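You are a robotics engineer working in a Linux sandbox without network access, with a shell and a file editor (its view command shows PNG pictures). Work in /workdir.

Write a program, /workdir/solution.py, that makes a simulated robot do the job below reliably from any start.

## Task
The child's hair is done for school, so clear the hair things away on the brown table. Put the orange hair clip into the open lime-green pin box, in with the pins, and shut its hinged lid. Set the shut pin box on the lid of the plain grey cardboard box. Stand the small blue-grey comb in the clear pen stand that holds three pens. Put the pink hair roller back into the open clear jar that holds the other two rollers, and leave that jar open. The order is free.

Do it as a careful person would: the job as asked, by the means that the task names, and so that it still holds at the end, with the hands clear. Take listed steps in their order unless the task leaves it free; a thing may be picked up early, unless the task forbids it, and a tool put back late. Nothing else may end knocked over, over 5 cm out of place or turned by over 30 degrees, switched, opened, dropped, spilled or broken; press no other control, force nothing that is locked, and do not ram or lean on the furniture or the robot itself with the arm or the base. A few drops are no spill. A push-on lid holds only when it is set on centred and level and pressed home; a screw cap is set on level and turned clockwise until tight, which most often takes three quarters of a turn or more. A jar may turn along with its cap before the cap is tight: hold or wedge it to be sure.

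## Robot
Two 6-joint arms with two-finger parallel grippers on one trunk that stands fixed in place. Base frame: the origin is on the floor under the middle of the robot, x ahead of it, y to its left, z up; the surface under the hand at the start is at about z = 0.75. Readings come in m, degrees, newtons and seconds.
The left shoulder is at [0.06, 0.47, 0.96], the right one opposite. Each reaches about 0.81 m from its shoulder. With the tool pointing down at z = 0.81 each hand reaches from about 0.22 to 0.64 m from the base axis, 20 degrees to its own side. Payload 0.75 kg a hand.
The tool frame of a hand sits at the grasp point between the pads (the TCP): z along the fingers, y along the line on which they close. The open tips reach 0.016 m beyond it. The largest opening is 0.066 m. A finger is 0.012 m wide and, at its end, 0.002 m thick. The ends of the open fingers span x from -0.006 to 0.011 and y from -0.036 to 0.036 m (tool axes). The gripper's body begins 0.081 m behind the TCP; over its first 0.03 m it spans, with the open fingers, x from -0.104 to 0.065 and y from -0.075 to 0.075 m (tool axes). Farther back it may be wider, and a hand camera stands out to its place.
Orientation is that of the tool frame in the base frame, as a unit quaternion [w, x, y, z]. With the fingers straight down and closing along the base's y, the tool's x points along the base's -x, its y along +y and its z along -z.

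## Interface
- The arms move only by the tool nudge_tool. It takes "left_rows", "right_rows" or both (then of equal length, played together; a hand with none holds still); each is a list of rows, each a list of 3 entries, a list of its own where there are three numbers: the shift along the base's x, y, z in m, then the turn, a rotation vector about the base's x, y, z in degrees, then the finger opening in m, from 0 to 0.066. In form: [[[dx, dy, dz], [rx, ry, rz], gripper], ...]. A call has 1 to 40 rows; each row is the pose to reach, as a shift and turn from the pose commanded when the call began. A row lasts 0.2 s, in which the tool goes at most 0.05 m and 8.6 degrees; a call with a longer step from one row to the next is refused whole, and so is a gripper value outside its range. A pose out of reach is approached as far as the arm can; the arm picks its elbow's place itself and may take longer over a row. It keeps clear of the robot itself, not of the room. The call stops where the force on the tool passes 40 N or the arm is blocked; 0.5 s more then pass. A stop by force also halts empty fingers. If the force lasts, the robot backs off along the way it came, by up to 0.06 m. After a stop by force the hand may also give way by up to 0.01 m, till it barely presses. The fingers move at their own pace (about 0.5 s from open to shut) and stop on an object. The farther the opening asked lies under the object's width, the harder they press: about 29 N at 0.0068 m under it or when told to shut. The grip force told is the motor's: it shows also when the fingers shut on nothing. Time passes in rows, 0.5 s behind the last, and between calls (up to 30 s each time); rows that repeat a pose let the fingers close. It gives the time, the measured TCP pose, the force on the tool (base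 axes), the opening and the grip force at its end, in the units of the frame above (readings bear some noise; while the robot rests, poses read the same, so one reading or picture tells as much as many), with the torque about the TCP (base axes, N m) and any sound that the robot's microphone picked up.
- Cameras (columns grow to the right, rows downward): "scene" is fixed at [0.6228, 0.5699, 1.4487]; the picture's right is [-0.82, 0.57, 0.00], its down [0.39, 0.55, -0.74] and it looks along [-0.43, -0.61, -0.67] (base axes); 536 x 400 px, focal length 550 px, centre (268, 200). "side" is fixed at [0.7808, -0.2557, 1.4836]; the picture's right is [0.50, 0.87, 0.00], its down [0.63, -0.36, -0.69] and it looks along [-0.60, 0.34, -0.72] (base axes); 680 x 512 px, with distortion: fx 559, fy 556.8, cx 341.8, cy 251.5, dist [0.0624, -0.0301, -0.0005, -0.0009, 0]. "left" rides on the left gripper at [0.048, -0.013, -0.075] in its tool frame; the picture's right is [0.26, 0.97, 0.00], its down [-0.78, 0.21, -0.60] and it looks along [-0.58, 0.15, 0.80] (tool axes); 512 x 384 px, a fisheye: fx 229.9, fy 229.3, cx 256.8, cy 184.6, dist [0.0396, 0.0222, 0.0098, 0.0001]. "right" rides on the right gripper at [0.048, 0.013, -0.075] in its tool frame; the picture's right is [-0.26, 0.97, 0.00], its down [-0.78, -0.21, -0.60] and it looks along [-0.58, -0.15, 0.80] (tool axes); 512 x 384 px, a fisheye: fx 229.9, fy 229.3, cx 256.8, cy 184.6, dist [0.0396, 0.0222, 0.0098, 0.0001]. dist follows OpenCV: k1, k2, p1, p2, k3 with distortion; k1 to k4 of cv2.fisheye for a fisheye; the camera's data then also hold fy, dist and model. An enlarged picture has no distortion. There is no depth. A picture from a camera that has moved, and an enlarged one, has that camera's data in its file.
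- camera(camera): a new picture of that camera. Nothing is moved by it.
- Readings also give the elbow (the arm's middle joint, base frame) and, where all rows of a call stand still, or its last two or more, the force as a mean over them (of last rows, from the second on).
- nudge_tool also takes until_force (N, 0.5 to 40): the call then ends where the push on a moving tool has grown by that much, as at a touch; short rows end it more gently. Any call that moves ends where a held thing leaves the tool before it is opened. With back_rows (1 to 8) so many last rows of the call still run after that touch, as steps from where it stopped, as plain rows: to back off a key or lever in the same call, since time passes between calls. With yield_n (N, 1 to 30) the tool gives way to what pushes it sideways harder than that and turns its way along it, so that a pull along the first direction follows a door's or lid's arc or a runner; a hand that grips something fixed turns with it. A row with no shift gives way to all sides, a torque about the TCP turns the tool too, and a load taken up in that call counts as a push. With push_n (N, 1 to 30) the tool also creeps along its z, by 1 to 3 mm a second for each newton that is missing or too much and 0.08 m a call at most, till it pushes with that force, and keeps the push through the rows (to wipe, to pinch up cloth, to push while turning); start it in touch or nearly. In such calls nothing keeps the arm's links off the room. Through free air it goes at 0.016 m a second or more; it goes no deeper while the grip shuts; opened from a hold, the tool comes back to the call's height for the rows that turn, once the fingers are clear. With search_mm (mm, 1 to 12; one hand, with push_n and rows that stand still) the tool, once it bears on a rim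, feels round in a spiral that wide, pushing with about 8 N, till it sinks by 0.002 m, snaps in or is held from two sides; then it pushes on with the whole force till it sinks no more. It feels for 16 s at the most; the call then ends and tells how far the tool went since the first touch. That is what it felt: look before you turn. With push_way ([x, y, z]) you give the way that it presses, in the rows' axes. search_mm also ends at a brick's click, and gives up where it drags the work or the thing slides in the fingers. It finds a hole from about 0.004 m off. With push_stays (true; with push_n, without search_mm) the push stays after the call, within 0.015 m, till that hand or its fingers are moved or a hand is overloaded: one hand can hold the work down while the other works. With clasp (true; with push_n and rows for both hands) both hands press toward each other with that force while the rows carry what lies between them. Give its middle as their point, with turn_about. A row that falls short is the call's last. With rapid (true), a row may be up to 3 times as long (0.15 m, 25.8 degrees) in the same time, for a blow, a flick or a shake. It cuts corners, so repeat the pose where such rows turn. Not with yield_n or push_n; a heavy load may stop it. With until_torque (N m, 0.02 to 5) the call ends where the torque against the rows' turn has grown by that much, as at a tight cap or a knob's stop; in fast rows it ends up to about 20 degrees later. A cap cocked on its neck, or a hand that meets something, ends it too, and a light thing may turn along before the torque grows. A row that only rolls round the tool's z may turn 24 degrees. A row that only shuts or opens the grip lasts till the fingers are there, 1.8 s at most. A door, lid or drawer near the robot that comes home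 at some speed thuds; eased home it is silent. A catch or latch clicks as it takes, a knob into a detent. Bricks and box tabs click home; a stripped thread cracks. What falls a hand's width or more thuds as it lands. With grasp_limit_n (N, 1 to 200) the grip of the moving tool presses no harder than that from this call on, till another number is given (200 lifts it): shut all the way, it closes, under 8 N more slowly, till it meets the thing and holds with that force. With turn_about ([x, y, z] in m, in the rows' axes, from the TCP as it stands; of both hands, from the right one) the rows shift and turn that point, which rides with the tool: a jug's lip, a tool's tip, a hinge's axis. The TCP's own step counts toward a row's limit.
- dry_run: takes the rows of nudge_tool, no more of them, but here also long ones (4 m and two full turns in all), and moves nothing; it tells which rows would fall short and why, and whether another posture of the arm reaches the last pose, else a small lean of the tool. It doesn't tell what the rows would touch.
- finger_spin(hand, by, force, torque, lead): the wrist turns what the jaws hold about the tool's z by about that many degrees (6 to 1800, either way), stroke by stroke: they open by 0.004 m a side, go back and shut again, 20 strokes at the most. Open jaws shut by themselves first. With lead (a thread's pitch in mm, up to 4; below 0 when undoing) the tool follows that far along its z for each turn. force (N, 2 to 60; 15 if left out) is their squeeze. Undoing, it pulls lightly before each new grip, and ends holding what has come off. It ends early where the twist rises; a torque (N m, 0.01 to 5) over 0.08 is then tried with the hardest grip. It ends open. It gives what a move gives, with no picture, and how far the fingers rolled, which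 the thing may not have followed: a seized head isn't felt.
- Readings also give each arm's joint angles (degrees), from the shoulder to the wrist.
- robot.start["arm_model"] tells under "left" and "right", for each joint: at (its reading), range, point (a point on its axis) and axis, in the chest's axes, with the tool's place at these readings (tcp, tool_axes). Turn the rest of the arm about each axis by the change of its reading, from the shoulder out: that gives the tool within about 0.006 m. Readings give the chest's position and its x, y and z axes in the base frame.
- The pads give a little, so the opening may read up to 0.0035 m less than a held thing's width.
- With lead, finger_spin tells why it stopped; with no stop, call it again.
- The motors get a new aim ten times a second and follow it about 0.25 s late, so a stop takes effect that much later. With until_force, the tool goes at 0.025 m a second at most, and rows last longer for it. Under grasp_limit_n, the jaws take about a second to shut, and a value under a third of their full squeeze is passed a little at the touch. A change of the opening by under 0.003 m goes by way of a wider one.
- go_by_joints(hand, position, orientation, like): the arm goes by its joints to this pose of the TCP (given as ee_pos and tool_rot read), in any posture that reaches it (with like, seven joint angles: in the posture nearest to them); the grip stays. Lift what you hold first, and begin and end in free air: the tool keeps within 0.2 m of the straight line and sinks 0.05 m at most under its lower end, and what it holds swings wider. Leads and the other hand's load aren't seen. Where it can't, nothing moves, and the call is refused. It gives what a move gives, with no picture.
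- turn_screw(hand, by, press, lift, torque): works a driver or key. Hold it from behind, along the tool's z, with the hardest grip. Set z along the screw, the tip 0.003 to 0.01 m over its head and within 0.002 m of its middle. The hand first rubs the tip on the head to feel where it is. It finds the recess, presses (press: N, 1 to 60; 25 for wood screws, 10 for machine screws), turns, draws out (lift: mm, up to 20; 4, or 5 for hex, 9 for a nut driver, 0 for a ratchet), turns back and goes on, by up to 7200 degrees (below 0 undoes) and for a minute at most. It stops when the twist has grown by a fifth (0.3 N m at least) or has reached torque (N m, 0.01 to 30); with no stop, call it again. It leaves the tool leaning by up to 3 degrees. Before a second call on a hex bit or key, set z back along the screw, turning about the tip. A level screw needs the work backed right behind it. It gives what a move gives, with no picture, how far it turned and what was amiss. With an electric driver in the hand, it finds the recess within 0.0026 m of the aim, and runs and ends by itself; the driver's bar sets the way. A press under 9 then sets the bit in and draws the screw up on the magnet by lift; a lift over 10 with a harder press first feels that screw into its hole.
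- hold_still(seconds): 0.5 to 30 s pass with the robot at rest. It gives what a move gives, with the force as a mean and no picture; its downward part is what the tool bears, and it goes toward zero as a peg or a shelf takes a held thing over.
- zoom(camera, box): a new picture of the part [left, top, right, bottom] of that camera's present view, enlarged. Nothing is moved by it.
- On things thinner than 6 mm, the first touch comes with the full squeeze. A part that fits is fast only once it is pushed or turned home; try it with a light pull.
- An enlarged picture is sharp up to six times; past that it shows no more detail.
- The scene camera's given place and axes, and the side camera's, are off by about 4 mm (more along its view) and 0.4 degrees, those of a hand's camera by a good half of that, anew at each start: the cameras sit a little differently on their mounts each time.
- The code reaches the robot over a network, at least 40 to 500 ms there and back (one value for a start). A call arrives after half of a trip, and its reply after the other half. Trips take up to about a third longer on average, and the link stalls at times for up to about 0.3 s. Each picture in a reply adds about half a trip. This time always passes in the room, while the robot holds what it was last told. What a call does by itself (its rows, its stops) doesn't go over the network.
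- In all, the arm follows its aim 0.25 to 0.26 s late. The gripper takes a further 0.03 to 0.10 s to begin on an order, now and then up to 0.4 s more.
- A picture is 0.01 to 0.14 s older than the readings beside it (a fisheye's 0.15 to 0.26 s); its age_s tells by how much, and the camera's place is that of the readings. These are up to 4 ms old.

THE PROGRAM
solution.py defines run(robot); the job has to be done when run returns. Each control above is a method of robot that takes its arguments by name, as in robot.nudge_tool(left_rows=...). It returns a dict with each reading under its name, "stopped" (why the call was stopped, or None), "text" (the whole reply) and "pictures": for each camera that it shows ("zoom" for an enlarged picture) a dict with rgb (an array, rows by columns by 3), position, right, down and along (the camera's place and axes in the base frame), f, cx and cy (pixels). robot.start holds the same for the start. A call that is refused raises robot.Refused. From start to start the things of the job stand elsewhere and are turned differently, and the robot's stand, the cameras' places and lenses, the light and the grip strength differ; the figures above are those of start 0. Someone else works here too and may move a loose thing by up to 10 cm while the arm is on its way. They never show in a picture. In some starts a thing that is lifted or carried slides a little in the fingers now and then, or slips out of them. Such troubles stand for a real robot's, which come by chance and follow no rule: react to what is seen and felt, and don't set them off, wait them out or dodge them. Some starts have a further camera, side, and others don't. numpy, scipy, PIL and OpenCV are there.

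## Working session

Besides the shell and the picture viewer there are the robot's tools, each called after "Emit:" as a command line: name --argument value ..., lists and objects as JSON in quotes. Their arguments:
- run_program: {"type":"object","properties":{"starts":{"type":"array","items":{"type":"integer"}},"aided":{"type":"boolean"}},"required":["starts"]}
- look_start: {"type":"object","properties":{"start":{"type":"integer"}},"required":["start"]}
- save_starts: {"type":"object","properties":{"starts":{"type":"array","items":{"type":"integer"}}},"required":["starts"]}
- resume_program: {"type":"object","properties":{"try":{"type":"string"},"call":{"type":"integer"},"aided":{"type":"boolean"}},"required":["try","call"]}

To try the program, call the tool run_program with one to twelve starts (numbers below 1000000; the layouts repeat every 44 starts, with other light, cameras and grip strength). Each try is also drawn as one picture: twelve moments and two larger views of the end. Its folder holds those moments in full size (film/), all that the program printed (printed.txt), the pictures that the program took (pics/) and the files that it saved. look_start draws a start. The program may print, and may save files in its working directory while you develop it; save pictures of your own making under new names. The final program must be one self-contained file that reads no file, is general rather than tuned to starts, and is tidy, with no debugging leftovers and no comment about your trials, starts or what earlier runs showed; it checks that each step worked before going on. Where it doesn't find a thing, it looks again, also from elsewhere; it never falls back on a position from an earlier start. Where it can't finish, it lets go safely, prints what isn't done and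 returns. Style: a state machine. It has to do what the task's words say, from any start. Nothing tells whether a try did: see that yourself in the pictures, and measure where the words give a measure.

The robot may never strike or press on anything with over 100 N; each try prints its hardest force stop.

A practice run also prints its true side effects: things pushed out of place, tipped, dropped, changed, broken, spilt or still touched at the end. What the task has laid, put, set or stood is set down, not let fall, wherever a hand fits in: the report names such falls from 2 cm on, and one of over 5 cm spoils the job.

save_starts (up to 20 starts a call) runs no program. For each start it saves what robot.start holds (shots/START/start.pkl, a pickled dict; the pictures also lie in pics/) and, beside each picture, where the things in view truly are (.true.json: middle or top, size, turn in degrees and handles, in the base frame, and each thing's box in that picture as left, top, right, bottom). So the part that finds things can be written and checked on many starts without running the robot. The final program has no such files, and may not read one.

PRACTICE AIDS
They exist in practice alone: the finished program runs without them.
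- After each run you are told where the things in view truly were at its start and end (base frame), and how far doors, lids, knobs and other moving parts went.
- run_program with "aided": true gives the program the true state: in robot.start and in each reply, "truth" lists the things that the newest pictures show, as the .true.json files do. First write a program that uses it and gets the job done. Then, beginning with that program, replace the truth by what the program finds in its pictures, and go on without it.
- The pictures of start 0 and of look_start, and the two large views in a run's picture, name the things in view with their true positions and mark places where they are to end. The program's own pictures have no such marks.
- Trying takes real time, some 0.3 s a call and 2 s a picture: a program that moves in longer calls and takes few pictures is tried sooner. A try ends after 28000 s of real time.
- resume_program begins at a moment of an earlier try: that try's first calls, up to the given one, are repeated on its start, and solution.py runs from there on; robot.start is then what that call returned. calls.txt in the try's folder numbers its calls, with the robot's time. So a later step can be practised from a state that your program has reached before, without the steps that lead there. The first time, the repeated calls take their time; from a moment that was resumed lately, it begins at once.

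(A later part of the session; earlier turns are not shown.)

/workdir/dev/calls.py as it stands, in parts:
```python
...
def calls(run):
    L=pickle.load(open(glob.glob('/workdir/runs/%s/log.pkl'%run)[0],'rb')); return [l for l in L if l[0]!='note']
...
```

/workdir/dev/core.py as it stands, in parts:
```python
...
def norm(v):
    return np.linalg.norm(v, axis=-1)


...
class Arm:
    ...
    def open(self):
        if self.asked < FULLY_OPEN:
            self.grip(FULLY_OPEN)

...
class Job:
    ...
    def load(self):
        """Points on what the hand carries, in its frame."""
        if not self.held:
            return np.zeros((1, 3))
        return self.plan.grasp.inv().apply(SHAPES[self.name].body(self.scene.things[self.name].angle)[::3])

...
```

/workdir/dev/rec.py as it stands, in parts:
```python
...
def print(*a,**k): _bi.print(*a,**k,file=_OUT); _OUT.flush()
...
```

```bash
cd /workdir; cat src/80_job.py
```

```text
# ---------------------------------------------------------------- the job

# Each step with the step that must be done before it, and its words.
STEPS = {"roller": (None, "put the roller into the jar"), "comb": (None, "stand the comb in the pen stand"),
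         "clip": (None, "put the clip into the pin box"), "lid": ("clip", "shut the pin box"),
         "pin box": ("lid", "set the pin box on the grey box")}

# Where the left hand looks over the table from, as x, y and heading, in turn for each survey; the right one mirrors it.
LOOKOUTS = ([(0.25, 0.12, 0), (0.45, 0.27, -75)], [(0.36, 0.1, -35), (0.42, 0.2, 20)])
PARKED = (0.28, 0.47, 0)
EASY, MOST_TRIES, MOST_TROUBLES = 8.0, 14, 12

# What is in the hand: the opening that holds it, the model that it is watched by, and where in the hand that fits.
Held = namedtuple("Held", "opening shape look")


def lookout(arm, x, y, heading):
    side = np.sign(arm.shoulder[1])
    return Pose([x, side * y, 1.0], turn(2, side * heading * RAD) @ DOWNWARD)


class Job:
    """The state machine: each state is a method that gives the next state."""

    def __init__(self, robot):
        self.robot, self.scene = robot, Scene()
        self.arms = [Arm(robot, name) for name in ("left", "right")]
        self.done, self.tries = set(), Counter()
        self.step = self.name = self.holder = self.plan = self.held = None
        self.scene.table.add(self.fixed_view(robot.start["pictures"]["scene"]))

    # Looking.

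    def picture(self, camera):
        return self.robot.camera(camera=camera)["pictures"][camera]

    def fixed_view(self, picture):
        view = View(picture)
        for arm in self.arms:
            arm.hide_in(view)
        self.hide_load(view)
        return view

    def hide_load(self, view):
        if self.held:
            view.hide(self.arm.pose.apply((self.load()[:, None] + grid(*[[-0.002, 0.002]] * 3)).reshape(-1, 3)))

    def look(self):
        view = View(self.picture(self.arm.name))
        view.located = self.arm.locate(view, self.scene.table)
        return view

    def inspect(self, name):
        """Close views of a thing from two sides."""
        target, points = self.scene.pose(name).p * [1, 1, 0] + self.scene.body(name)[:, 2].max() * UP, self.scene.points()
        choices = {arm: [vantage(arm, target, 0.075, heading * RAD, points) for heading in (-60, 60)] for arm in self.arms}
        self.use(min(self.arms, key=lambda arm: sum(c for c, _ in choices[arm]) - 0.5 * (arm is self.arm)))
        views = []
        for cost, hand in sorted(choices[self.arm], key=lambda c: norm(self.arm.joints_for(c[1]) - self.arm.q)):
            if np.isfinite(cost):
                self.travel(hand)
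                self.arm.open()
                views.append(self.look())
        if not views:
            raise Trouble(f"no hand can look at the {name}")
        return views

    def peek(self, name, view):
        """Steps aside to where the fingers and their load hide least of the thing, and looks from there."""
        arm, body = self.arm, self.scene.body(name)[None]
        shifts = grid(*[np.arange(-0.09, 0.1, 0.03)] * 2, [0.01, 0.04])
        hands = arm.pose.shifted(shifts)
        shown = np.array([view.at(hand @ arm.lens_pose()).sample(view.cue(View.shown), body).mean() for hand in hands])
        able = (arm.slack(arm.joints_for(hands)) > 0) & (clearance(hands, arm.opening, self.load(), self.obstacles()) > 0.015)
        if able.any():
            self.travel(hands[np.where(able, shown - 1.5 * norm(shifts), -1).argmax()])
        view = self.look()
        self.hide_load(view)
        return view

    def has_moved(self, name, view):
        """Finds a thing again in this view, with the scene camera's help if need be; tells whether it was moved."""
        before = self.scene.pose(name)
        if not (self.scene.follow(name, [view]) or self.scene.follow(name, [view, self.fixed_view(self.picture("scene"))])):
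            raise Trouble(f"the {name} is no longer where it was")
        step = before.step_to(self.scene.pose(name))
        return norm(step[:3]) > 0.005 or norm(step[3:]) > 6 * RAD

    def sight_load(self, view, spread):
        """Where in the hand the picture shows the load, if it may have slid by so much between the pads."""
        hand = self.arm.pose
        thing = hand @ self.held.look
        modes = pivoting(thing, hand, [0.002, 0.0004, 0.002], [1, 4, 1]) * spread
        seen = fit([view], self.held.shape, thing, modes, self.scene.things[self.name].angle)
        return seen._replace(pose=hand.inv() @ seen.pose)

    def check_hold(self, view):
        """Makes sure that the thing is still held, and tells whether it sits as it did; if not, notes how it sits now."""
        if abs(self.arm.opening - self.held.opening) > 0.004 or self.arm.opening < 0.001:
            raise Trouble(f"the {self.name} has slipped")
        steady, *slid = (self.sight_load(view, spread) for spread in (0.15, 1, 3))
        seen = best_of(slid)
        if seen.quality < max(1.3 * steady.quality, CONVINCING[self.name]):
            return True
        self.plan = self.plan._replace(grasp=self.plan.grasp @ self.held.look @ seen.pose.inv())
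        self.held = self.held._replace(look=seen.pose)
        return False

    # Moving.

    def load(self):
        """Points on what the hand carries, in its frame."""
        if not self.held:
            return np.zeros((1, 3))
        return self.plan.grasp.inv().apply(SHAPES[self.name].body(self.scene.things[self.name].angle)[::3])

    def obstacles(self):
        return self.scene.points(self.name if self.held else None)

    def travel(self, hand):
        self.arm.follow(route(self.arm, hand, self.load(), self.obstacles(), (3.5 if self.held else 5.5) * RAD))

    def park(self):
        if norm(self.arm.pose.p - lookout(self.arm, *PARKED).p) > 0.04:
            self.travel(lookout(self.arm, *PARKED))

    def use(self, arm):
        if arm is not self.arm:
            self.park()
            self.arm = arm

    def lower(self, hand, rise):
        """Comes in along the rise in ever shorter moves, and backs out if something is in the way."""
        for left in (0.08, 0.06, 0.04, 0.024, 0.012, 0.004, 0):
            if left < norm(rise) - 0.006:
                goal = hand.shifted(left * unit(rise))
                self.arm.move(goal, 0.006)
                if (self.arm.pose.p - goal.p) @ unit(rise) > 0.008:
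                    self.arm.move(hand.shifted(rise))
                    raise Trouble("something is in the hand's way")

    def let_go(self, play, rise):
        """Opens the fingers by the play and draws back along the rise."""
        pose = self.arm.pose @ self.plan.grasp.inv()
        if not self.holder:
            pose = standing(*pose.apply(SHAPES[self.name].solids[0]).mean(0)[:2], self.plan.place.yaw)
        self.scene.things[self.name] = self.scene.things[self.name]._replace(pose=pose)
        width, self.held = self.held.opening, None
        self.arm.grip(width + 0.001 + play)
        self.arm.move(self.arm.pose.shifted(0.5 * rise), 0.004)
        self.arm.move(self.arm.pose.shifted(0.6 * rise))

    # Planning.

    def places(self, name):
        pose, points = self.scene.pose(HOLDERS[name]), self.scene.points(name)
        if name == "roller":
            return places_in_jar(pose, points)
        if name == "comb":
            return places_in_stand(pose, points)
        if name == "clip":
            return places_in_box(pose, self.scene.pose(name), points)
        return places_on_grey_box(pose)

    def stopovers(self, name, arms, hands, costs):
        """Places on the table that these hand poses reach, the cheaper the easier it is to go on from there."""
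        poses, own = self.scene.free_spots(name)
        own = own + 2 * norm(poses.p - self.scene.pose(name).p)
        onward, points = grasps_of(name, Sighting(standing(0, 0), 0.0, 1.0)), self.scene.points(name)
        placing = [placing_costs(arm, onward, self.places(name), points).min(1) for arm in self.arms]
        ahead = cost_by_pose(self.arms, onward.hands, onward.costs + np.array(placing), poses)
        best = np.argsort(own + np.minimum(ahead, 20) + cost_by_pose(arms, hands, costs, poses))[:24]
        ahead = [min((picking_costs(arm, onward, poses[i], points) + cost).min() for arm, cost in zip(self.arms, placing))
                 for i in best]
        turns = ROLLER_TURNS if name == "roller" else Pose()[None]
        return varied(poses[best].shifted(0.0005 * UP), own[best] + np.minimum(ahead, 100), RISE, 0.009, turns)

    def plan_carrying(self, name, direct=True):
        """The best way to carry a thing: straight to its holder, or else to the table first; also gives that holder."""
        pose = self.scene.pose(name)
        grasps, points = grasps_of(name, self.scene.things[name]), (self.scene.points(), self.scene.points(name))
        plan = best_plan(self.arms, grasps, pose, self.places(name), *points) if direct else NO_PLAN
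        if plan.cost > EASY:
            picking = [picking_costs(arm, grasps, pose, points[0]) for arm in self.arms]
            stop = best_plan(self.arms, grasps, pose, self.stopovers(name, self.arms, grasps.hands, picking), *points)
            if stop.cost + 3 < min(plan.cost, 100):
                return stop._replace(cost=stop.cost + 3), None
        return plan, HOLDERS[name]

    def plan_step(self, step):
        """Gives the thing to handle next for this step, the plan, and the holder that it goes to."""
        if step in ("roller", "comb", "pin box"):
            return step, *self.plan_carrying(step)
        box, others = self.scene.pose("pin box"), self.scene.points("pin box", "clip", "roller")
        shut = grasps_of("pin box", Sighting(box, 0.0, 1.0))
        if min(picking_costs(arm, shut, box, others).min() for arm in self.arms) < EASY:
            if step == "lid":
                choice = "pin box", plan_shutting(self.arms, self.scene.things["pin box"], self.scene.points("pin box"),
                                                  self.scene.body("pin box")), None
            else:
                choice = "clip", *self.plan_carrying("clip")
            if np.isfinite(choice[1].cost):
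                return choice
        return "pin box", *self.plan_carrying("pin box", direct=False)

    def plan_placing(self):
        """Chooses the place anew for the grip as it is, on the table if the holder is out of reach; gives the play there."""
        arm, grasp, hands = self.arm, self.plan.grasp, self.plan.grasp[None]
        grasps = Grasps(hands, np.zeros(1), None, self.held.opening + 0.001)
        while True:
            places = self.places(self.name) if self.holder else self.stopovers(self.name, [arm], hands, [np.zeros(1)])
            swing = np.abs(arm.joints_for(places.poses @ grasp) - arm.joints_for(self.plan.place @ grasp)).max(-1)
            costs = placing_costs(arm, grasps, places, self.obstacles())[0] + np.minimum(swing, 1.5)
            if np.isfinite(costs).any():
                self.plan = self.plan._replace(place=places.poses[costs.argmin()], rise=places.rises[costs.argmin()])
                return places.play
            if not self.holder:
                raise Trouble(f"there is no place to set the {self.name} down")
            self.holder = None

    def above_place(self):
        return (self.plan.place @ self.plan.grasp).shifted(self.plan.rise)

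    # The states.

    def survey(self):
        """Looks over the whole table, from other places each time, and finds the things."""
        scene = self.scene
        self.tries["survey"] += 1
        for self.arm in sorted(self.arms, key=lambda arm: arm is not self.arm):
            self.park()
        views = [self.fixed_view(self.picture("scene"))]
        scene.table.add(views[0])
        for self.arm in self.arms[::-1]:
            self.arm.open()
            own = []
            for spot in LOOKOUTS[(self.tries["survey"] - 1) % len(LOOKOUTS)] + [PARKED]:
                self.travel(lookout(self.arm, *spot))
                own.append(self.look())
                if own[-1].located:
                    scene.table.add(own[-1])
                    views.append(own[-1])
            if self.tries["survey"] == 1:
                self.arm.find_fingertips(own)
            if not any(view.located for view in own):
                raise Trouble(f"the {self.arm.name} hand's pictures don't match the table")
        for name in CONVINCING:
            if name not in self.done and not (name in scene.things and scene.follow(name, views)):
                scene.contents.pop(name, None)
                scene.find(name, views)
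        if "pin box" in scene.things and scene.things["pin box"].angle > AJAR:
            self.done.discard("lid")
        scene.map_clutter(views)
        if "stand" in scene.things and "stand" not in scene.contents:
            scene.study_stand(views)
            close = self.inspect("stand")
            scene.follow("stand", views + close)
            scene.study_stand(views + close)
        if "jar" in scene.things and "roller" not in self.done and scene.study_jar(views) != 2:
            scene.study_jar(self.inspect("jar"))
        for name, holder in HOLDERS.items():
            if self.tries[name] and name not in self.done | set(scene.things) and holder in scene.things:
                self.check_stowed(name)
        return self.choose

    def choose(self):
        """Takes the first open step that is easy, or else the least hard."""
        steps = [step for step, (before, _) in STEPS.items()
                 if step not in self.done and before in self.done | {None} and self.tries[step] < MOST_TRIES]
        choices = []
        for step in steps:
            needed = {"pin box"} if step == "lid" else {step, HOLDERS[step]}
            if needed <= set(self.scene.things):
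                choices.append((step, *self.plan_step(step)))
                if choices[-1][2].cost < 2 * EASY:
                    break
        choices = [choice for choice in choices if np.isfinite(choice[2].cost)]
        if not choices:
            if steps:
                raise Trouble("no way is seen to " + " or to ".join(STEPS[step][1] for step in steps))
            return self.finish
        self.step, self.name, self.plan, self.holder = min(choices, key=lambda choice: choice[2].cost)
        self.tries[self.step] += 1
        self.use(self.plan.arm)
        return self.shut if self.plan.grasp is None else self.pick

    def pick(self):
        """Comes down on the thing, looking twice on the way, and takes it."""
        arm, name, scene = self.arm, self.name, self.scene
        grasps = grasps_of(name, scene.things[name])

        def hand():
            return scene.pose(name) @ self.plan.grasp

        above = hand().shifted(RISE)
        hovers = above.shifted(np.array([-above.R[:, 2], UP, 0.5 * UP, 0 * UP]) * STAND_OFF)
        joints = arm.joints_for(hovers)
        able = ((arm.slack(joints) > 0) & (np.abs(joints - joints[-1]).max(-1) < 1)
                & (hand_gap(hovers, FULLY_OPEN, scene.points()) > 0.012))
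        arm.grip(FULLY_OPEN if able.any() else grasps.opening)
        self.travel(hovers[able.argmax() if able.any() else -1])
        if self.has_moved(name, self.look()):
            return self.choose
        arm.grip(grasps.opening)
        arm.move(hand().shifted(RISE + 0.015 * UP))
        arm.move(hand().shifted(RISE), 0.006)
        if self.has_moved(name, self.look()):
            arm.follow(arm.raised(arm.q, 0.03))
            return self.choose
        self.lower(hand(), RISE)
        if hand().p[2] < TABLE + 0.004:
            arm.move(hand().shifted(-0.003 * UP), touching=True)
        width = arm.grip(0)
        if not max(0.6 * grasps.width - 0.002, 0.0008) < width < grasps.width + 0.005:
            arm.grip(grasps.opening)
            raise Trouble(f"the fingers did not close on the {name}")
        view = self.look()
        seen = scene.refit(name, [view], scene.things[name], 0.6)
        if seen.quality > CONVINCING[name]:
            scene.things[name] = seen
        self.plan = self.plan._replace(grasp=scene.pose(name).inv() @ arm.pose)
        self.held = Held(width, shape_of(name, scene.pose(name)), self.plan.grasp.inv())
        self.held = self.held._replace(look=self.sight_load(view, 1).pose)
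        self.tries["holding"] = 0
        arm.move(arm.pose.shifted(RISE), 0.006)
        return self.deliver

    def deliver(self):
        """Carries the thing above its place, looks until all is as planned, lowers it and lets go."""
        arm, scene, just_seen = self.arm, self.scene, False
        self.check_hold(self.look())
        play = self.plan_placing()
        for _ in range(8):
            if norm(arm.pose.step_to(self.above_place()) * [1, 1, 1, 0.1, 0.1, 0.1]) > 0.02:
                self.travel(self.above_place().shifted(0.012 * UP))
            arm.move(self.above_place(), 0.006)
            view = self.look()
            steady = self.check_hold(view)
            self.hide_load(view)
            if self.holder and not scene.confirm(self.holder, view) and not just_seen:
                view, steady = self.peek(self.holder, view), False
                just_seen = not self.has_moved(self.holder, view)
                if self.holder == "jar":
                    scene.study_jar([view])
            if self.holder or not steady:
                play = self.plan_placing()
            if steady and norm(arm.pose.step_to(self.above_place()) * [1, 1, 0.5, 0.05, 0.05, 0.05]) < 0.005:
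                break
        else:
            raise Trouble(f"the {self.name} can't be lined up with its place")
        self.lower(self.plan.place @ self.plan.grasp, self.plan.rise)
        if self.holder == "grey box" and not arm.touch_down(0.014):
            raise Trouble("the grey box is not felt under the pin box")
        self.let_go(play, self.plan.rise)
        return self.verify

    def shut(self):
        """Swings the lid over with the closed fingertips, so slowly that the box stays put, and presses it home."""
        arm = self.arm
        arm.open()
        self.travel(self.plan.place.shifted(2 * RISE))
        if self.has_moved("pin box", self.look()):
            return self.choose
        box = self.scene.things["pin box"]
        sweep = Pose(box.pose.apply(lid_sweep(box.angle)), self.plan.place.R)
        arm.grip(0.002)
        self.lower(sweep[0], 2 * RISE)
        arm.clicked = False
        arm.follow(arm.joints_for(sweep[1:-4]))
        for depth in (-0.002, 0.003, 0.007, 0.012, 0.018):
            if not arm.clicked:
                arm.move(sweep[-1].shifted(-depth * UP), 0.003, touching=True)
        arm.move(sweep[-1].shifted(RISE))
        self.scene.things["pin box"] = box._replace(angle=0.0)
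        return self.verify

    def check_stowed(self, name):
        views = self.inspect(HOLDERS[name])
        if name != "pin box":
            self.scene.follow(HOLDERS[name], views)
        if self.scene.is_stowed(name, views):
            self.done.add(name)
            self.scene.stow(name)
        return name in self.done

    def verify(self):
        """Looks whether the thing just handled is as it should be."""
        if self.holder:
            if not self.check_stowed(self.name):
                raise Trouble(f"the {self.name} is not seen in its place")
        elif not self.scene.follow(self.name, self.inspect(self.name)):
            raise Trouble(f"the {self.name} is not where it was left")
        elif self.plan.grasp is None and self.scene.things["pin box"].angle < AJAR:
            self.scene.latched = self.arm.clicked or self.tries["lid"] > 2
            if self.scene.latched:
                self.scene.things["pin box"] = self.scene.things["pin box"]._replace(angle=0.0)
                self.done.add("lid")
        return self.choose

    def recover(self):
        """With a load, tries its holder once more and then the table; with none, starts again from a fresh look."""
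        self.tries["trouble"] += 1
        if self.held and self.arm.grip(0) < max(0.4 * self.held.opening, 0.001):
            self.held = None
        if not self.held:
            self.arm.follow(self.arm.raised(self.arm.q, 0.04))
            return self.survey if self.tries["trouble"] < MOST_TROUBLES else self.finish
        self.tries["holding"] += 1
        self.held = self.held._replace(opening=self.arm.opening)
        if self.tries["holding"] > 1:
            self.holder = None
        return self.deliver if self.tries["holding"] < 4 else self.set_down

    def set_down(self):
        """The last resort: lowers the load straight down until it rests on something."""
        try:
            self.arm.touch_down(self.arm.pose.p[2] - TABLE)
        finally:
            self.let_go(0.009, RISE)
        return self.survey

    def finish(self):
        self.park()


def run(robot):
    job = Job(robot)
    state = job.survey
    while state and job.tries["trouble"] < 2 * MOST_TROUBLES:
        try:
            state = state()
        except (Trouble, robot.Refused) as trouble:
            print(f"Trouble: {trouble}")
            state = job.recover
    for step, (_, words) in STEPS.items():
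        if step not in job.done:
            print(f"Not done: {words}")
```

```bash
cd /workdir/dev; ls; cat build.py ed.py rep.py x_trace.py rec.py x_res.py; ls ../runs
```

```text
__pycache__
a1.py
a2.py
a3.py
build.py
c1.py
calls.py
cam.py
core.py
dims.py
dims2.py
e1.py
ed.py
ex.py
f1.py
f2.py
fr.py
fr2.py
g1.py
k1.py
k2.py
k3.py
kin.py
lg.py
loc.py
m1.py
pins.py
prof.py
rec.py
reloc.py
rep.py
replay.py
s1.py
s2.py
s3.py
t1.py
t10.py
t11.py
t12.py
t2.py
t3.py
t4.py
t5.py
t6.py
t7.py
t8.py
t9.py
util.py
v1.py
vw.py
x_collect.py
x_lid.py
x_one.py
x_res.py
x_servo.py
x_servo2.py
x_trace.py
import glob,sys
# usage: build.py [extra dev files...]   -> /workdir/solution.py ; with no extras gives the clean program
parts=[open(f).read() for f in sorted(glob.glob('/workdir/src/[0-9]*.py'))]
core=''.join(parts).rstrip()+'\n'
open('/workdir/dev/core.py','w').write(core)
extra=''.join('\n\n'+open('/workdir/dev/'+f).read() for f in sys.argv[1:])
open('/workdir/solution.py','w').write(core+extra)
import glob
def edit(f,*pairs):
    f=glob.glob('/workdir/src/%s*.py'%f)[0] if f.isdigit() else f
    s=open(f).read()
    for a,b in pairs:
        assert s.count(a)==1,(f,s.count(a),a)
        s=s.replace(a,b)
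    open(f,'w').write(s)
def cut(f,a,b,new):
    f=glob.glob('/workdir/src/%s*.py'%f)[0]
    s=open(f).read(); assert s.count(a)==1,(f,s.count(a),a)
    i=s.index(a); j=s.index(b,i) if b else len(s)
    open(f,'w').write(s[:i]+new+s[j:])
import sys,glob,re,numpy as np
def nums(s): return np.array([float(x) for x in re.findall(r'-?\d+\.?\d*',s)])
for a in sys.argv[1:]:
  for d in sorted(glob.glob('/workdir/runs/%s*'%(a if '_' in a else '%03d_'%int(a)))):
    print('#####',d.split('/')[-1]); plans=[]; tb=False
    for l in open(d+'/out.txt'):
        l=l.rstrip(); s=l.strip(); show=False
        if s.startswith('plan '):
            m=re.match(r'plan (.*?) (roller|comb|clip|pin box) -> (.*?) (left|right) (\S+) (.*)',s); t=re.findall(r'tilt (\d+)',m[6])
            print('  %s>%s %s %s t%s'%(m[2],m[3],m[4][0],m[5],'/'.join(t))); continue
        if s.startswith('Traceback'): tb=True
        if s.startswith('real'): tb=False
        if tb or s.startswith(('Trouble','>>','!!','Not done','real','look')) or 'LOST' in s or 'SLID' in s or 'False' in s or 'thud' in s: show=True
        if s.startswith('lowered'): e=nums(s.split('err')[1]); show=np.abs(e[:3]).max()>2.6
        if s.startswith('follow') and 'LOST' not in s: e=nums(s.split('[')[1]); show=np.hypot(*e[:2])>4 or e[3]<0.26
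        if s.startswith('placing None'): show=True
        if s.startswith('pin box (') or (s.count('|')>2): show=s.count('|')<6 or min(nums(' '.join(re.findall(r'q(\S+)',s))))<0.2
        if s.startswith('rings'): show=not s.startswith(('rings 2','rings 3'))
        if show: print('     ',re.sub(r'\s+',' ',s)[:220])
# development only: traces the job
import time as _t
def _tr(cls,name,after):
    f=getattr(cls,name)
    def g(self,*a,**k):
        t0=_t.process_time(); r=f(self,*a,**k); after(self,r,_t.process_time()-t0,*a); return r
    g.__name__=name; setattr(cls,name,g)
def _pp(P): return (np.array(P.p),np.array(P.R))
def _hd(H): z=H.R[:,2]; return '(%.0f,%.0f,%.0f) tilt %.0f az %.0f cam %s'%(*((H.p-TABLE*UP)*1e3),np.arccos(-z[2])/RAD,np.arctan2(z[1],z[0])/RAD,'up' if H.R[2,0]>0 else 'dn')
JOB=[]; JOBSTATE=['']; VERBOSE=False
for _n in('survey','choose','pick','deliver','shut','verify','recover','set_down','finish'):
    def _mk(n,f):
        def g(self):
            JOB[:]=[self]; JOBSTATE[0]=n; _snap(self,n); print('==',n,self.name,'call',self.robot.n); note('state',name=n,thing=self.name,holder=self.holder)
            if n=='recover' and self.tries['trouble']>=STOP_AT: return None
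            r=f(self)
            if n=='choose' and r!=self.finish:
                p=self.plan; print('  plan',self.step,self.name,'->',self.holder,p.arm.name,'%.1f'%p.cost,*([_hd(self.scene.pose(self.name)@p.grasp),'=>',_hd(p.place@p.grasp)] if p.grasp is not None else [_hd(p.place)]))
            if n=='survey': print('  ',' | '.join('%s (%.0f,%.0f) %.0f° q%.2f'%(k,*v.pose.p[:2]*1e3,v.pose.yaw/RAD,v.quality) for k,v in self.scene.things.items())); note('scene',points=np.float32(self.scene.points()))
            return r
        g.__name__=n; return g
    setattr(Job,_n,_mk(_n,getattr(Job,_n)))
STOP_AT=3
def _look(self,v,dt):
    note('view',name='%s'%self.name,hand=self.arm.name,pose=_pp(v.pose),tool=_pp(self.arm.pose),ok=v.located,hidden=np.packbits(v.hidden),held=self.held and _pp(self.plan.grasp),n=self.robot.n,opening=self.arm.opening,
         things={k:(_pp(s.pose),s.angle) for k,s in self.scene.things.items()})
    if not v.located or max(MATCH)<0.52: print('  look',self.robot.n,v.located,'%.2f'%max(MATCH))
    if VERBOSE or (norm(JUMP[0][:3])>0.003 and self.tries['survey'] and self.name and JOBSTATE[0] in('pick','deliver','shut')): print('  jump #%d'%self.robot.n,JUMP[0][:3]*1e3,JUMP[0][3:]/RAD,'m%.2f'%max(MATCH),'elbow %.0f'%(self.arm.q[2]/RAD))
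    MATCH.clear()
MATCH=[]; JUMP=[]
_al=Arm.locate
def _locate(self,view,table):
    q=self.inverse(view.pose @ (TIPS @ self.mount).inv()); b=self.true_pose(q); r=_al(self,view,table); d=b.step_to(self.pose); JUMP[:]=[d,b]; return r
Arm.locate=_locate
_tr(TableMap,'_align',lambda s,r,dt,*a:MATCH.append(r[2]))
_tr(Job,'look',_look)
_ff=Scene.follow
def _follow(self,name,views):
    b=self.things[name]; r=_ff(self,name,views); s=self.things[name]; d=b.pose.step_to(s.pose)
    print('  follow',name,'#%d'%JOB[0].robot.n,'' if r else 'LOST',d[:2]*1e3,'%.1f° q%.2f'%(d[5]/RAD,s.quality),'lid %.1f'%(s.angle/RAD) if name=='pin box' else ''); return r
Scene.follow=_follow
_ch=Job.check_hold
def _check(self,view):
    look=self.held.look; SL.clear(); r=_ch(self,view)
    d=Pose().step_to(best_of(SL[1:]).pose@look.inv())
    print('  hold #%d'%self.robot.n,'' if r else 'SLID','%.1f'%(self.arm.opening*1e3),'q',*['%.2f'%s.quality for s in SL],d[:3]*1e3,'%.1f°'%(d[4]/RAD)); return r
SL=[]
_tr(Job,'sight_load',lambda s,r,dt,*a:SL.append(r))
_cf=Scene.confirm
def _confirm(self,name,view):
    b=self.things[name]; s=self.refit(name,[view],b); r=_cf(self,name,view); print('  confirm',name,r,(s.pose.p-b.pose.p)[:2]*1e3,'q%.2f'%s.quality); return r
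Scene.confirm=_confirm
_tr(Scene,'is_stowed',lambda s,r,dt,n,v:print('  stowed',n,r,*([(s.pose(HOLDERS[n]).inv()@s.pose(n)).p*1e3,'q%.2f'%s.things[n].quality] if n in s.things and n in('clip','pin box') else [])))
_tr(Arm,'touch_down',lambda s,r,dt,f:print('  touch #%d'%s.robot.n,r,'z %.1f'%((s.pose.p[2]-TABLE)*1e3)))
Job.check_hold=_check
_tr(Job,'lower',lambda s,r,dt,hand,rise:print('  lowered #%d'%s.robot.n,'err',(s.arm.pose.p-hand.p)*1e3,'%.1f°'%(norm(s.arm.pose.step_to(hand)[3:])/RAD)))
_tr(Job,'plan_placing',lambda s,r,dt:print('  placing',s.holder,_hd(s.plan.place@s.plan.grasp),*(['rel',(s.scene.pose(s.holder).inv()@s.plan.place).p*1e3] if s.holder else []),'%.1fs'%dt))
_tr(Arm,'grip',lambda s,r,dt,o:o==0 and print('  grip #%d'%s.robot.n,'%.1f'%(r*1e3),'z %.1f'%((s.pose.p[2]-TABLE)*1e3)))
_tr(Scene,'study_jar',lambda s,r,dt,v:print('  rings',r,np.ravel([c.mean(0)[:2]*1e3 for c in np.split(s.contents['jar'],r)]) if r>=2 else ''))

import pickle as _p, os as _os
class _P(_p.Pickler):
    def persistent_id(s,o):
        if isinstance(o,type) and globals().get(o.__name__) is o and o.__name__ not in('Counter',): return o.__name__
        if JOB and o is JOB[0].robot: return 'robot'
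        if isinstance(o,Shape): return 'shape:'+[k for k in SHAPES if SHAPES[k] is o][0]
        if JOB and o is JOB[0].scene.table and s.lean: return 'table'
class _U(_p.Unpickler):
    def persistent_load(s,n): return s.given[n] if n in s.given else SHAPES[n[6:]] if n.startswith('shape:') else globals()[n]
def _dump(o,f,lean):
    with open(f,'wb') as h: p=_P(h); p.lean=lean; p.dump(o)
def _load(f,**given):
    u=_U(open(f,'rb')); u.given=given; return u.load()
def _snap(job,state):
    k=job.tries['survey']
    if not _os.path.exists('table%d.pkl'%k): _dump(job.scene.table,'table%d.pkl'%k,False)
    _dump((job,state,k),'snap%d_%s.pkl'%(job.robot.n,state),True)
RESUME=None
def restore(robot,run,call,state):
    import glob; d=glob.glob('/workdir/runs/%03d_*'%run)[0]
    job,state,k=_load('%s/snap%d_%s.pkl'%(d,call,state),robot=robot,table=None); job.held=getattr(job,'held',None); job.scene.latched=getattr(job.scene,'latched','lid' in job.done); job.scene.table=_load('%s/table%d.pkl'%(d,k)); robot.n=call; JOB[:]=[job]
    return job
def drive(job,state,until=None):
    while state and job.tries['trouble']<2*MOST_TROUBLES:
        try: state=state()
        except (Trouble,job.robot.Refused) as t: print('Trouble:',t); state=job.recover
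        if until and until(job,state): break
def true(robot,*names):
    return ' '.join('%s %s'%(t['name'],np.array(t['centre'])*1e3) for t in robot.truth or [] if t['name'] in names)
# development only: records every call, keeps prints out of the tool's reply
import pickle as _pk, time as _time, traceback as _tb, builtins as _bi
_OUT=open('out.txt','w')
def print(*a,**k): _bi.print(*a,**k,file=_OUT); _OUT.flush()
np.set_printoptions(suppress=True,precision=1,linewidth=200)
LOG=[]
def _pack(r):
    r=dict(r); r['pictures']={c:{**p,'rgb':cv2.imencode('.png',p['rgb'])[1]} for c,p in (r.get('pictures') or {}).items()}
    return r
class Rec:
    def __init__(s,robot): s._r=robot; s.start=robot.start; s.Refused=robot.Refused; s.n=0; s.truth=robot.start.get('truth'); LOG.append(('start',{},_pack(robot.start)))
    seen={}
    def watch(s,T):
        job=JOB and JOB[0]; busy={'roller':'hair roller','comb':'fine comb','clip':'orange hair clip','pin box':'pin box'}.get(job and job.held and job.name)
        for t in T:
            n,c=t['name'],np.array(t['centre'])*1e3
            if n in('pin box lid','orange hair clip jaw','hair pin','pen') or n==busy or (busy=='pin box' and 'clip' in n): s.seen.pop(n,None); continue
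            if n=='hair roller':
                if t['foot_top_z'][0]>0.752 and t['tilt']<45: continue
            if n in s.seen and sum(u['name']==n for u in T)<(4 if n=='hair roller' else 2):
                c0,t0,k=s.seen[n]
                if 2.5<norm(c-c0)<(110 if n in('fine comb','orange hair clip','pin box','hair roller','roller jar','pen stand','gift box lid') else 30) or abs(t.get('tilt',0)-t0.get('tilt',0))>8: print('   >> #%d-%d'%(k,s.n),n,c-c0,'yaw',t0.get('yaw'),t.get('yaw'),'tilt',t.get('tilt'))
                elif norm(c-c0)<=2.5: c=c0
            s.seen[n]=(c,t,s.n)
    def __getattr__(s,name):
        def call(**k):
            r=getattr(s._r,name)(**k); s.n+=1; LOG.append((name,k,_pack(r))); s.truth=r.get('truth') or s.truth
            if r.get('stopped'): print('   !! stopped',s.n,r['stopped'])
            s.watch(r.get('truth') or [])
            for key in r:
                if 'sound' in key or 'hear' in key: print('   ~~',s.n,key,r[key])
            return r
        return call
def note(tag,**k): LOG.append(('note',tag,copy.deepcopy(k)))
_inner=run
def run(robot):
    t0=_time.time()
    try: _inner(Rec(robot))
    except BaseException: print(_tb.format_exc()); _bi.print('CRASH',_tb.format_exc().splitlines()[-1])
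    finally:
        print('real %.0f s, cpu %.0f s, calls %d'%(_time.time()-t0,_time.process_time(),sum(l[0]!='note' for l in LOG)))
        _pk.dump(LOG,open('log.pkl','wb'))
def run(robot):
    job=restore(robot,17,52,'choose')
    drive(job,job.choose,lambda j,s:'roller' in j.done)
STOP_AT=1
006_start2
007_start2
010_start1
011_start1
012_start1
014_start0
015_start14
015_start20
015_start27
015_start3
015_start4
015_start5
015_start9
016_start0
017_start0
018_start0
019_start0
020_start0
021_start0
022_start0
023_start1
023_start3
023_start30
023_start4
```

```bash
cd /workdir/dev; cat calls.py vw.py replay.py k2.py pins.py; cat lg.py | head -120
```

```text
import pickle,sys,glob,numpy as np
np.set_printoptions(suppress=True,precision=1,linewidth=220)
def calls(run):
    L=pickle.load(open(glob.glob('/workdir/runs/%s/log.pkl'%run)[0],'rb')); return [l for l in L if l[0]!='note']
if __name__=='__main__':
  C=calls(sys.argv[1])
  for i in eval(sys.argv[2]):
    n,k,r=C[i]
    for h in('left','right'):
        if h+'_rows' in k:
            rows=k[h+'_rows']; print(i,h[0],len(rows),'last',np.array(rows[-1][0])*1e3,np.array(rows[-1][1]),'p',np.array(r[h+'_ee_pos'])*1e3,'F',r[h+'_wrist_force'],'q',np.delete(np.array(r[h+'_joint angles']),2),'STOP' if r['stopped'] else '')
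from lg import *
import glob
def run_views(run):
    path=glob.glob('/workdir/runs/%s/log.pkl'%(run if '_' in str(run) else '%03d_*'%int(run)))[0]
    st,V=views(path)
    for v in V:
        v.hidden=np.unpackbits(v.info['hidden'])[:v.hidden.size].reshape(v.hidden.shape)
        v.things={k:Sighting(Pose(*p),a,1) for k,(p,a) in v.info['things'].items()}; v.tool=Pose(*v.info['tool'])
        v.held=v.info['held'] and v.tool@Pose(*v.info['held']).inv()
    return {v.info['n']:v for v in V}
def over(w,v,name,S,col):
    sh=SHAPES['ring' if name=='roller' and col!=(255,255,0) and upright(S.pose) else name]
    parts=[S.pose.apply(p) for p in sh.parts(S.angle)]; A=np.vstack(parts)
    a,b,t,_=edge_probes(v,sh,parts); dots(w,(A[a]+t*(A[b]-A[a]))[::2],col)
def show(v,size=None,X=None,px=384,marks=True):
    w=v.at(v.pose); w.rgb=v.rgb.copy()
    if size: w=crop(v,v.tool.p+v.tool.R[:,2]*0.02 if X is None else X,size,px)
    if marks:
        for k,S in v.things.items():
            if v.held is not None and k==v.info['name']: over(w,v,k,S._replace(pose=v.held),(255,255,0))
            else: over(w,v,k,S,(0,255,255))
    return w.rgb
if __name__=='__main__':
    V=run_views(sys.argv[1]); ims=[];lab=[]
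    for a in sys.argv[2:]:
        a=a.split(':'); v=V[int(a[0])]; X=None
        if len(a)>2 and a[2] in v.things: X=v.things[a[2]].pose.apply(SHAPES[a[2]].points).mean(0)
        ims.append(show(v,float(a[1]) if len(a)>1 and a[1] else None,X,marks=a[-1]!='raw')); lab.append(a[0])
    sheet(ims,3 if ims[0].shape[1]>400 else 4,'../v/a.png',lab)
# usage: replay.py RUN [last call]; runs the run's own program with the present trace on the logged replies
import sys,os,pickle,glob
from lg import unpack
from calls import calls
def replay(run,last=10**9,hook=None,own=True):
    C=calls(run); src=open('/workdir/runs/%s/solution.py'%run).read()
    core=src[:src.index('# development only: traces')] if own else open('/workdir/dev/core.py').read()
    G={'__name__':'replayed'}; exec(core+open('/workdir/dev/x_trace.py').read(),G)
    class Done(BaseException): pass
    class Robot:
        Refused=KeyError; n=0; start=unpack(C[0][2]); truth=None
        def __getattr__(s,name):
            def call(**k):
                s.n+=1
                if s.n>min(last,len(C)-1): raise Done
                assert C[s.n][0]==name,(s.n,name,C[s.n][0]); return unpack(C[s.n][2])
            return call
    G['note']=lambda *a,**k:None; G['_snap']=lambda *a:None; G['VERBOSE']=True
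    G['np'].set_printoptions(suppress=True,precision=1,linewidth=200)
    if hook: hook(G)
    try: G['run'](Robot())
    except Done: pass
    return G
if __name__=='__main__': replay(sys.argv[1],int(sys.argv[2]) if len(sys.argv)>2 else 10**9)
from k1 import *
import time
PENS=[([-0.027,-0.024,0.003],[0.018,-0.030,0.128]),([-0.027,-0.008,0.003],[0.016,0.021,0.125]),([0.009,-0.025,0.003],[0.011,0.053,0.110])]
def rod(a,b):
    a,b=np.array(a),np.array(b); u=unit(b-a); v=unit(np.cross(u,[1,0,0])); w=np.cross(u,v)
    return (np.linspace(a,b,30)[:,None]+PEN_RADIUS*(np.cos(t:=np.arange(6)*np.pi/3)[:,None]*v+np.sin(t)[:,None]*w)).reshape(-1,3)
def scene(s):
    T=things(s); S={n:Sighting(true_pose(T,n),101*RAD,1) for n in NAMES if NAMES[n] in T}
    for n in('stand','jar'): S[n]=S[n]._replace(pose=S[n].pose@standing(0,0,np.pi/2,0))
    B={n:v.pose.apply(SHAPES[n].body(v.angle)) for n,v in S.items()}
    B['stand']=np.vstack([B['stand'],S['stand'].pose.apply(np.vstack([SHAPES['dividers'].body()]+[rod(*p) for p in PENS]))])
    B['jar']=np.vstack([B['jar']]+[S['jar'].pose.apply(SHAPES['roller'].body()+o) for o in([-0.0075,0.0135,0.004],[0.0155,0,0.004])])
    B['robot']=ROBOT_PLATE
    return S,B
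def pts(B,*skip): return np.vstack([v for n,v in B.items() if n not in skip])
def show(pl,pose,cont):
    if pl.arm is None: return 'NONE'
    def d(H): z=H.R[:,2]; return 'tilt %2.0f az %4.0f cam %s slack %2.0f'%(np.arccos(-z[2])/RAD,np.arctan2(z[1],z[0])/RAD,'up' if H.R[2,0]>0 else 'dn',pl.arm.slack(pl.arm.joints_for(H))/RAD)
    rel=cont.inv()@pl.place@Pose([COMB_LENGTH/2,0,0.0015] if sys.argv[1]=='comb' and pl.place.R[2,0]<0 else [-COMB_LENGTH/2,0,0.0015] if sys.argv[1]=='comb' else [0,0,0])
    return '%s cost %.1f pick[%s] place[%s] at %s'%(pl.arm.name[0],pl.cost,d(pose@pl.grasp),d(pl.place@pl.grasp),np.round(rel.p*1e3))
if __name__=='__main__':
  n=sys.argv[1]
  for s in eval(sys.argv[2]):
    S,B=scene(s); t0=time.time(); g=grasps_of(n,S[n]); P=pts(B,n)
    if n=='comb': pl=places_in_stand(S['stand'].pose,P); c='stand'
    if n=='roller': pl=places_in_jar(S['jar'].pose,P); c='jar'
    if n=='clip': pl=places_in_box(S['pin box'].pose,S['clip'].pose,P); c='pin box'
    p=best_plan(arms,g,S[n].pose,pl,pts(B),P)
    ex=''
    if p.arm: ex='gap %.1f room %.2f yaw %.0f'%(hand_gap(p.place@p.grasp,g.width+pl.play,P)*1e3,pl.costs[np.argmin(norm(pl.poses.step_to(p.place)))],(np.arctan2(*(S[c].pose.inv()@p.place).R[1::-1,1])/RAD)%180)
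    print(s,show(p,S[n].pose,S[c].pose),ex,'rise',p.arm and np.round(p.rise@S[c].pose.R*1e3),'%.1fs'%(time.time()-t0))
from calls import *
for run in sys.argv[1:]:
    C=calls(run); last=None; print(run)
    for i,(n,k,r) in enumerate(C):
        T=r.get('truth') or []; b=[t for t in T if t['name']=='pin box']; P=[t for t in T if t['name']=='hair pin']
        if b and len(P)==3:
            b=b[0]; a=np.radians(b['yaw']); R=np.array([[np.cos(a),np.sin(a),0],[-np.sin(a),np.cos(a),0],[0,0,1]])
            now=np.array(sorted([[*(R@(np.array(p['centre'])-b['centre'])*1e3),p['tilt']] for p in P],key=lambda x:x[1]))
            if last is None or np.abs(now-last).max()>3: print(' ',i,now.round().astype(int).tolist(),'box tilt',b['tilt']); last=now
import pickle,sys,numpy as np,cv2
from core import *
from util import sheet
np.set_printoptions(suppress=True,precision=2,linewidth=220)
def unpack(r):
    r=dict(r); r['pictures']={c:{**p,'rgb':cv2.imdecode(p['rgb'],1)} for c,p in r['pictures'].items()}; return r
def views(path):
    L=pickle.load(open(path,'rb')); out=[]; last=None
    for n,k,r in L:
        if n in('camera','zoom'): last=r
        if n=='note' and k=='view':
            u=unpack(last); v=View(list(u['pictures'].values())[0]); v.pose=Pose(*r['pose']); v.info=r; v.reply=u; out.append(v)
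    return unpack(L[0][2]),out
SETS=(0,3,4,5,9,14,20,27)
def dataset(s):
    tr,D=pickle.load(open(f'/workdir/v/set{s}.pkl','rb')); V=[]
    for d in D:
        v=View({**d['pic'],'rgb':cv2.imdecode(d['pic']['rgb'],1)}); v.pose=Pose(*d['pose']); v.info=d['info']; v.truth=d['truth']
        v.hidden=np.unpackbits(d['hidden'])[:v.hidden.size].reshape(v.hidden.shape); V.append(v)
    from util import truth
    T={}
    for t in truth(s):
        n=t['name']
        if n=='hair roller' and t['foot_top_z'][0]>0.752: n='jar roller'
        T.setdefault(n,[]).append(t)
    return T,V
def crop(v,X,size,px=320):
    """virtual pinhole crop looking at X, size metres across; returns image and the virtual view"""
    X=np.asarray(X,float); z=unit(X-v.pose.p); x=unit(np.cross(v.pose.R[:,1],z)); R=np.stack([x,np.cross(z,x),z],1); d=norm(X-v.pose.p)
    g=(np.arange(px)-px/2+0.5)*size/px; P=X+g[None,:,None]*R[:,0]+g[:,None,None]*R[:,1]
    w=View(dict(rgb=np.zeros((px,px,3),np.uint8),position=v.pose.p,right=R[:,0],down=R[:,1],along=R[:,2],f=d*px/size,cx=px/2,cy=px/2))
    pp=v.project(P).astype(np.float32); w.rgb=cv2.remap(v.rgb,pp[...,0],pp[...,1],cv2.INTER_CUBIC); w.P=P
    return w
def dots(w,pts,col=(255,255,0)):
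    for p in w.project(pts):
        if np.abs(p).max()<2000: cv2.circle(w.rgb,tuple(np.int32(p*16).tolist()),10,col,-1,cv2.LINE_AA,4)
NAMES={'pin box':'pin box','clip':'orange hair clip','comb':'fine comb','grey box':'gift box lid','roller':'hair roller','jar':'roller jar','stand':'pen stand'}
def true_pose(T,n):
    t=T[NAMES[n]][0]; yaw=t['yaw']*RAD+{'comb':np.pi/2,'grey box':np.pi/2}.get(n,0)
    return standing(*t['centre'][:2],yaw)
```

```bash
cd /workdir/dev; cat > fs.py <<'E'
from calls import *
rows=[]
for d in sorted(glob.glob('/workdir/runs/0*')):
    try: C=calls(d.split('/')[-1])
    except Exception as e: continue
    for i,(n,k,r) in enumerate(C):
        for h in('left','right'):
            if h+'_rows' in k:
                q=r[h+'_joint angles']; F=np.array(r[h+'_wrist_force'])
                rows.append((q[3],np.linalg.norm(F),bool(r['stopped']),q[5],q[1]))
                if r['stopped']: print(d[-11:],i,h[0],np.delete(np.array(q),2),F,r['stopped'][:70])
R=np.array(rows)
for a in range(20,130,8):
    m=(R[:,0]>=a)&(R[:,0]<a+8)
    if m.any(): print(a,m.sum(),np.percentile(R[m,1],[50,90,100]))
E
python3 fs.py; python3 - <<'E'
import pickle
s=pickle.load(open('/workdir/shots/0/start.pkl','rb')); m=s['arm_model']['left']; print(m['range'],m['at'],m['point'],m['tcp'])
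E
```

```text
/023_start1 190 l [  33.4   60.3   32.7  -10.1   55.1 -153.2] [-29.1  19.8  -2.8] stopped in row 5 (left hand): the force on the tool passed its limit a
/023_start1 193 l [  33.9   58.8   37.9  -11.6   52.7 -151.2] [-30.3  19.9  -0.6] stopped in row 5 (left hand): the force on the tool passed its limit a
/023_start1 196 l [  35.9   57.9   37.4  -11.9   55.7 -150.6] [-27.2  20.1  -1.7] stopped in row 6 (left hand): the force on the tool passed its limit a
/023_start1 199 l [  40.    56.6   41.6  -13.8   53.9 -146.8] [-25.3  23.3  -0.6] stopped in row 5 (left hand): the force on the tool passed its limit a
/023_start3 66 l [ 54.1  36.1  96.3   5.8  48.2 -83.8] [-3.6  6.  -1.3] stopped in row 1 (left hand): the force on the tool passed its limit a
/023_start3 263 l [30.9 51.7 39.3 -1.5 80.1 49.7] [-14.3   8.2  -3.9] stopped in row 7 (left hand): the force on the tool passed its limit a
023_start30 36 l [49.1 60.3 31.1  2.8 66.1  3.1] [-23.3  26.9  -1.6] stopped in row 10 (left hand): the force on the tool passed its limit 
023_start30 39 l [49.7 58.9 36.4  3.2 62.4  2.2] [-21.6  25.2  -1. ] stopped in row 5 (left hand): the force on the tool passed its limit a
023_start30 105 l [ 59.   25.2  91.    9.5  59.4 -76.9] [ 2.7 -1.8  6. ] stopped in row 8 (left hand): the held thing left the tool; the comman
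20 1 [29.1 29.1 29.1]
28 30 [30.9 36.3 37.1]
36 57 [22.5 34.7 36.3]
44 130 [14.7 29.4 36.9]
52 229 [12.3 27.6 33.9]
60 174 [10.2 25.2 29.4]
68 190 [10.3 22.9 26. ]
76 187 [10.6 20.6 24.5]
84 169 [11.3 18.6 22.6]
92 162 [ 9.9 19.  27.4]
100 33 [15.2 16.  18.6]
108 82 [ 9.6 15.  17.3]
116 214 [11.5 14.5 20.9]
124 11 [ 8.  14.3 14.8]
[[-175.0, 175.0], [-104.0, 70.0], [0.0, 0.0], [2.0, 178.0], [-175.0, 175.0], [-105.0, 126.0], [-175.0, 175.0]] [51.37, 14.01, 0.0, 78.28, -0.02, 88.4, 51.27] [[0.06, 0.47, -0.0481], [0.06, 0.47, 0.0], [0.06, 0.47, 0.0], [0.1414, 0.3681, 0.2767], [0.2662, 0.212, 0.2686], [0.3285, 0.1339, 0.2646], [0.3278, 0.135, 0.1599]] [0.3272, 0.1359, 0.0649]
```

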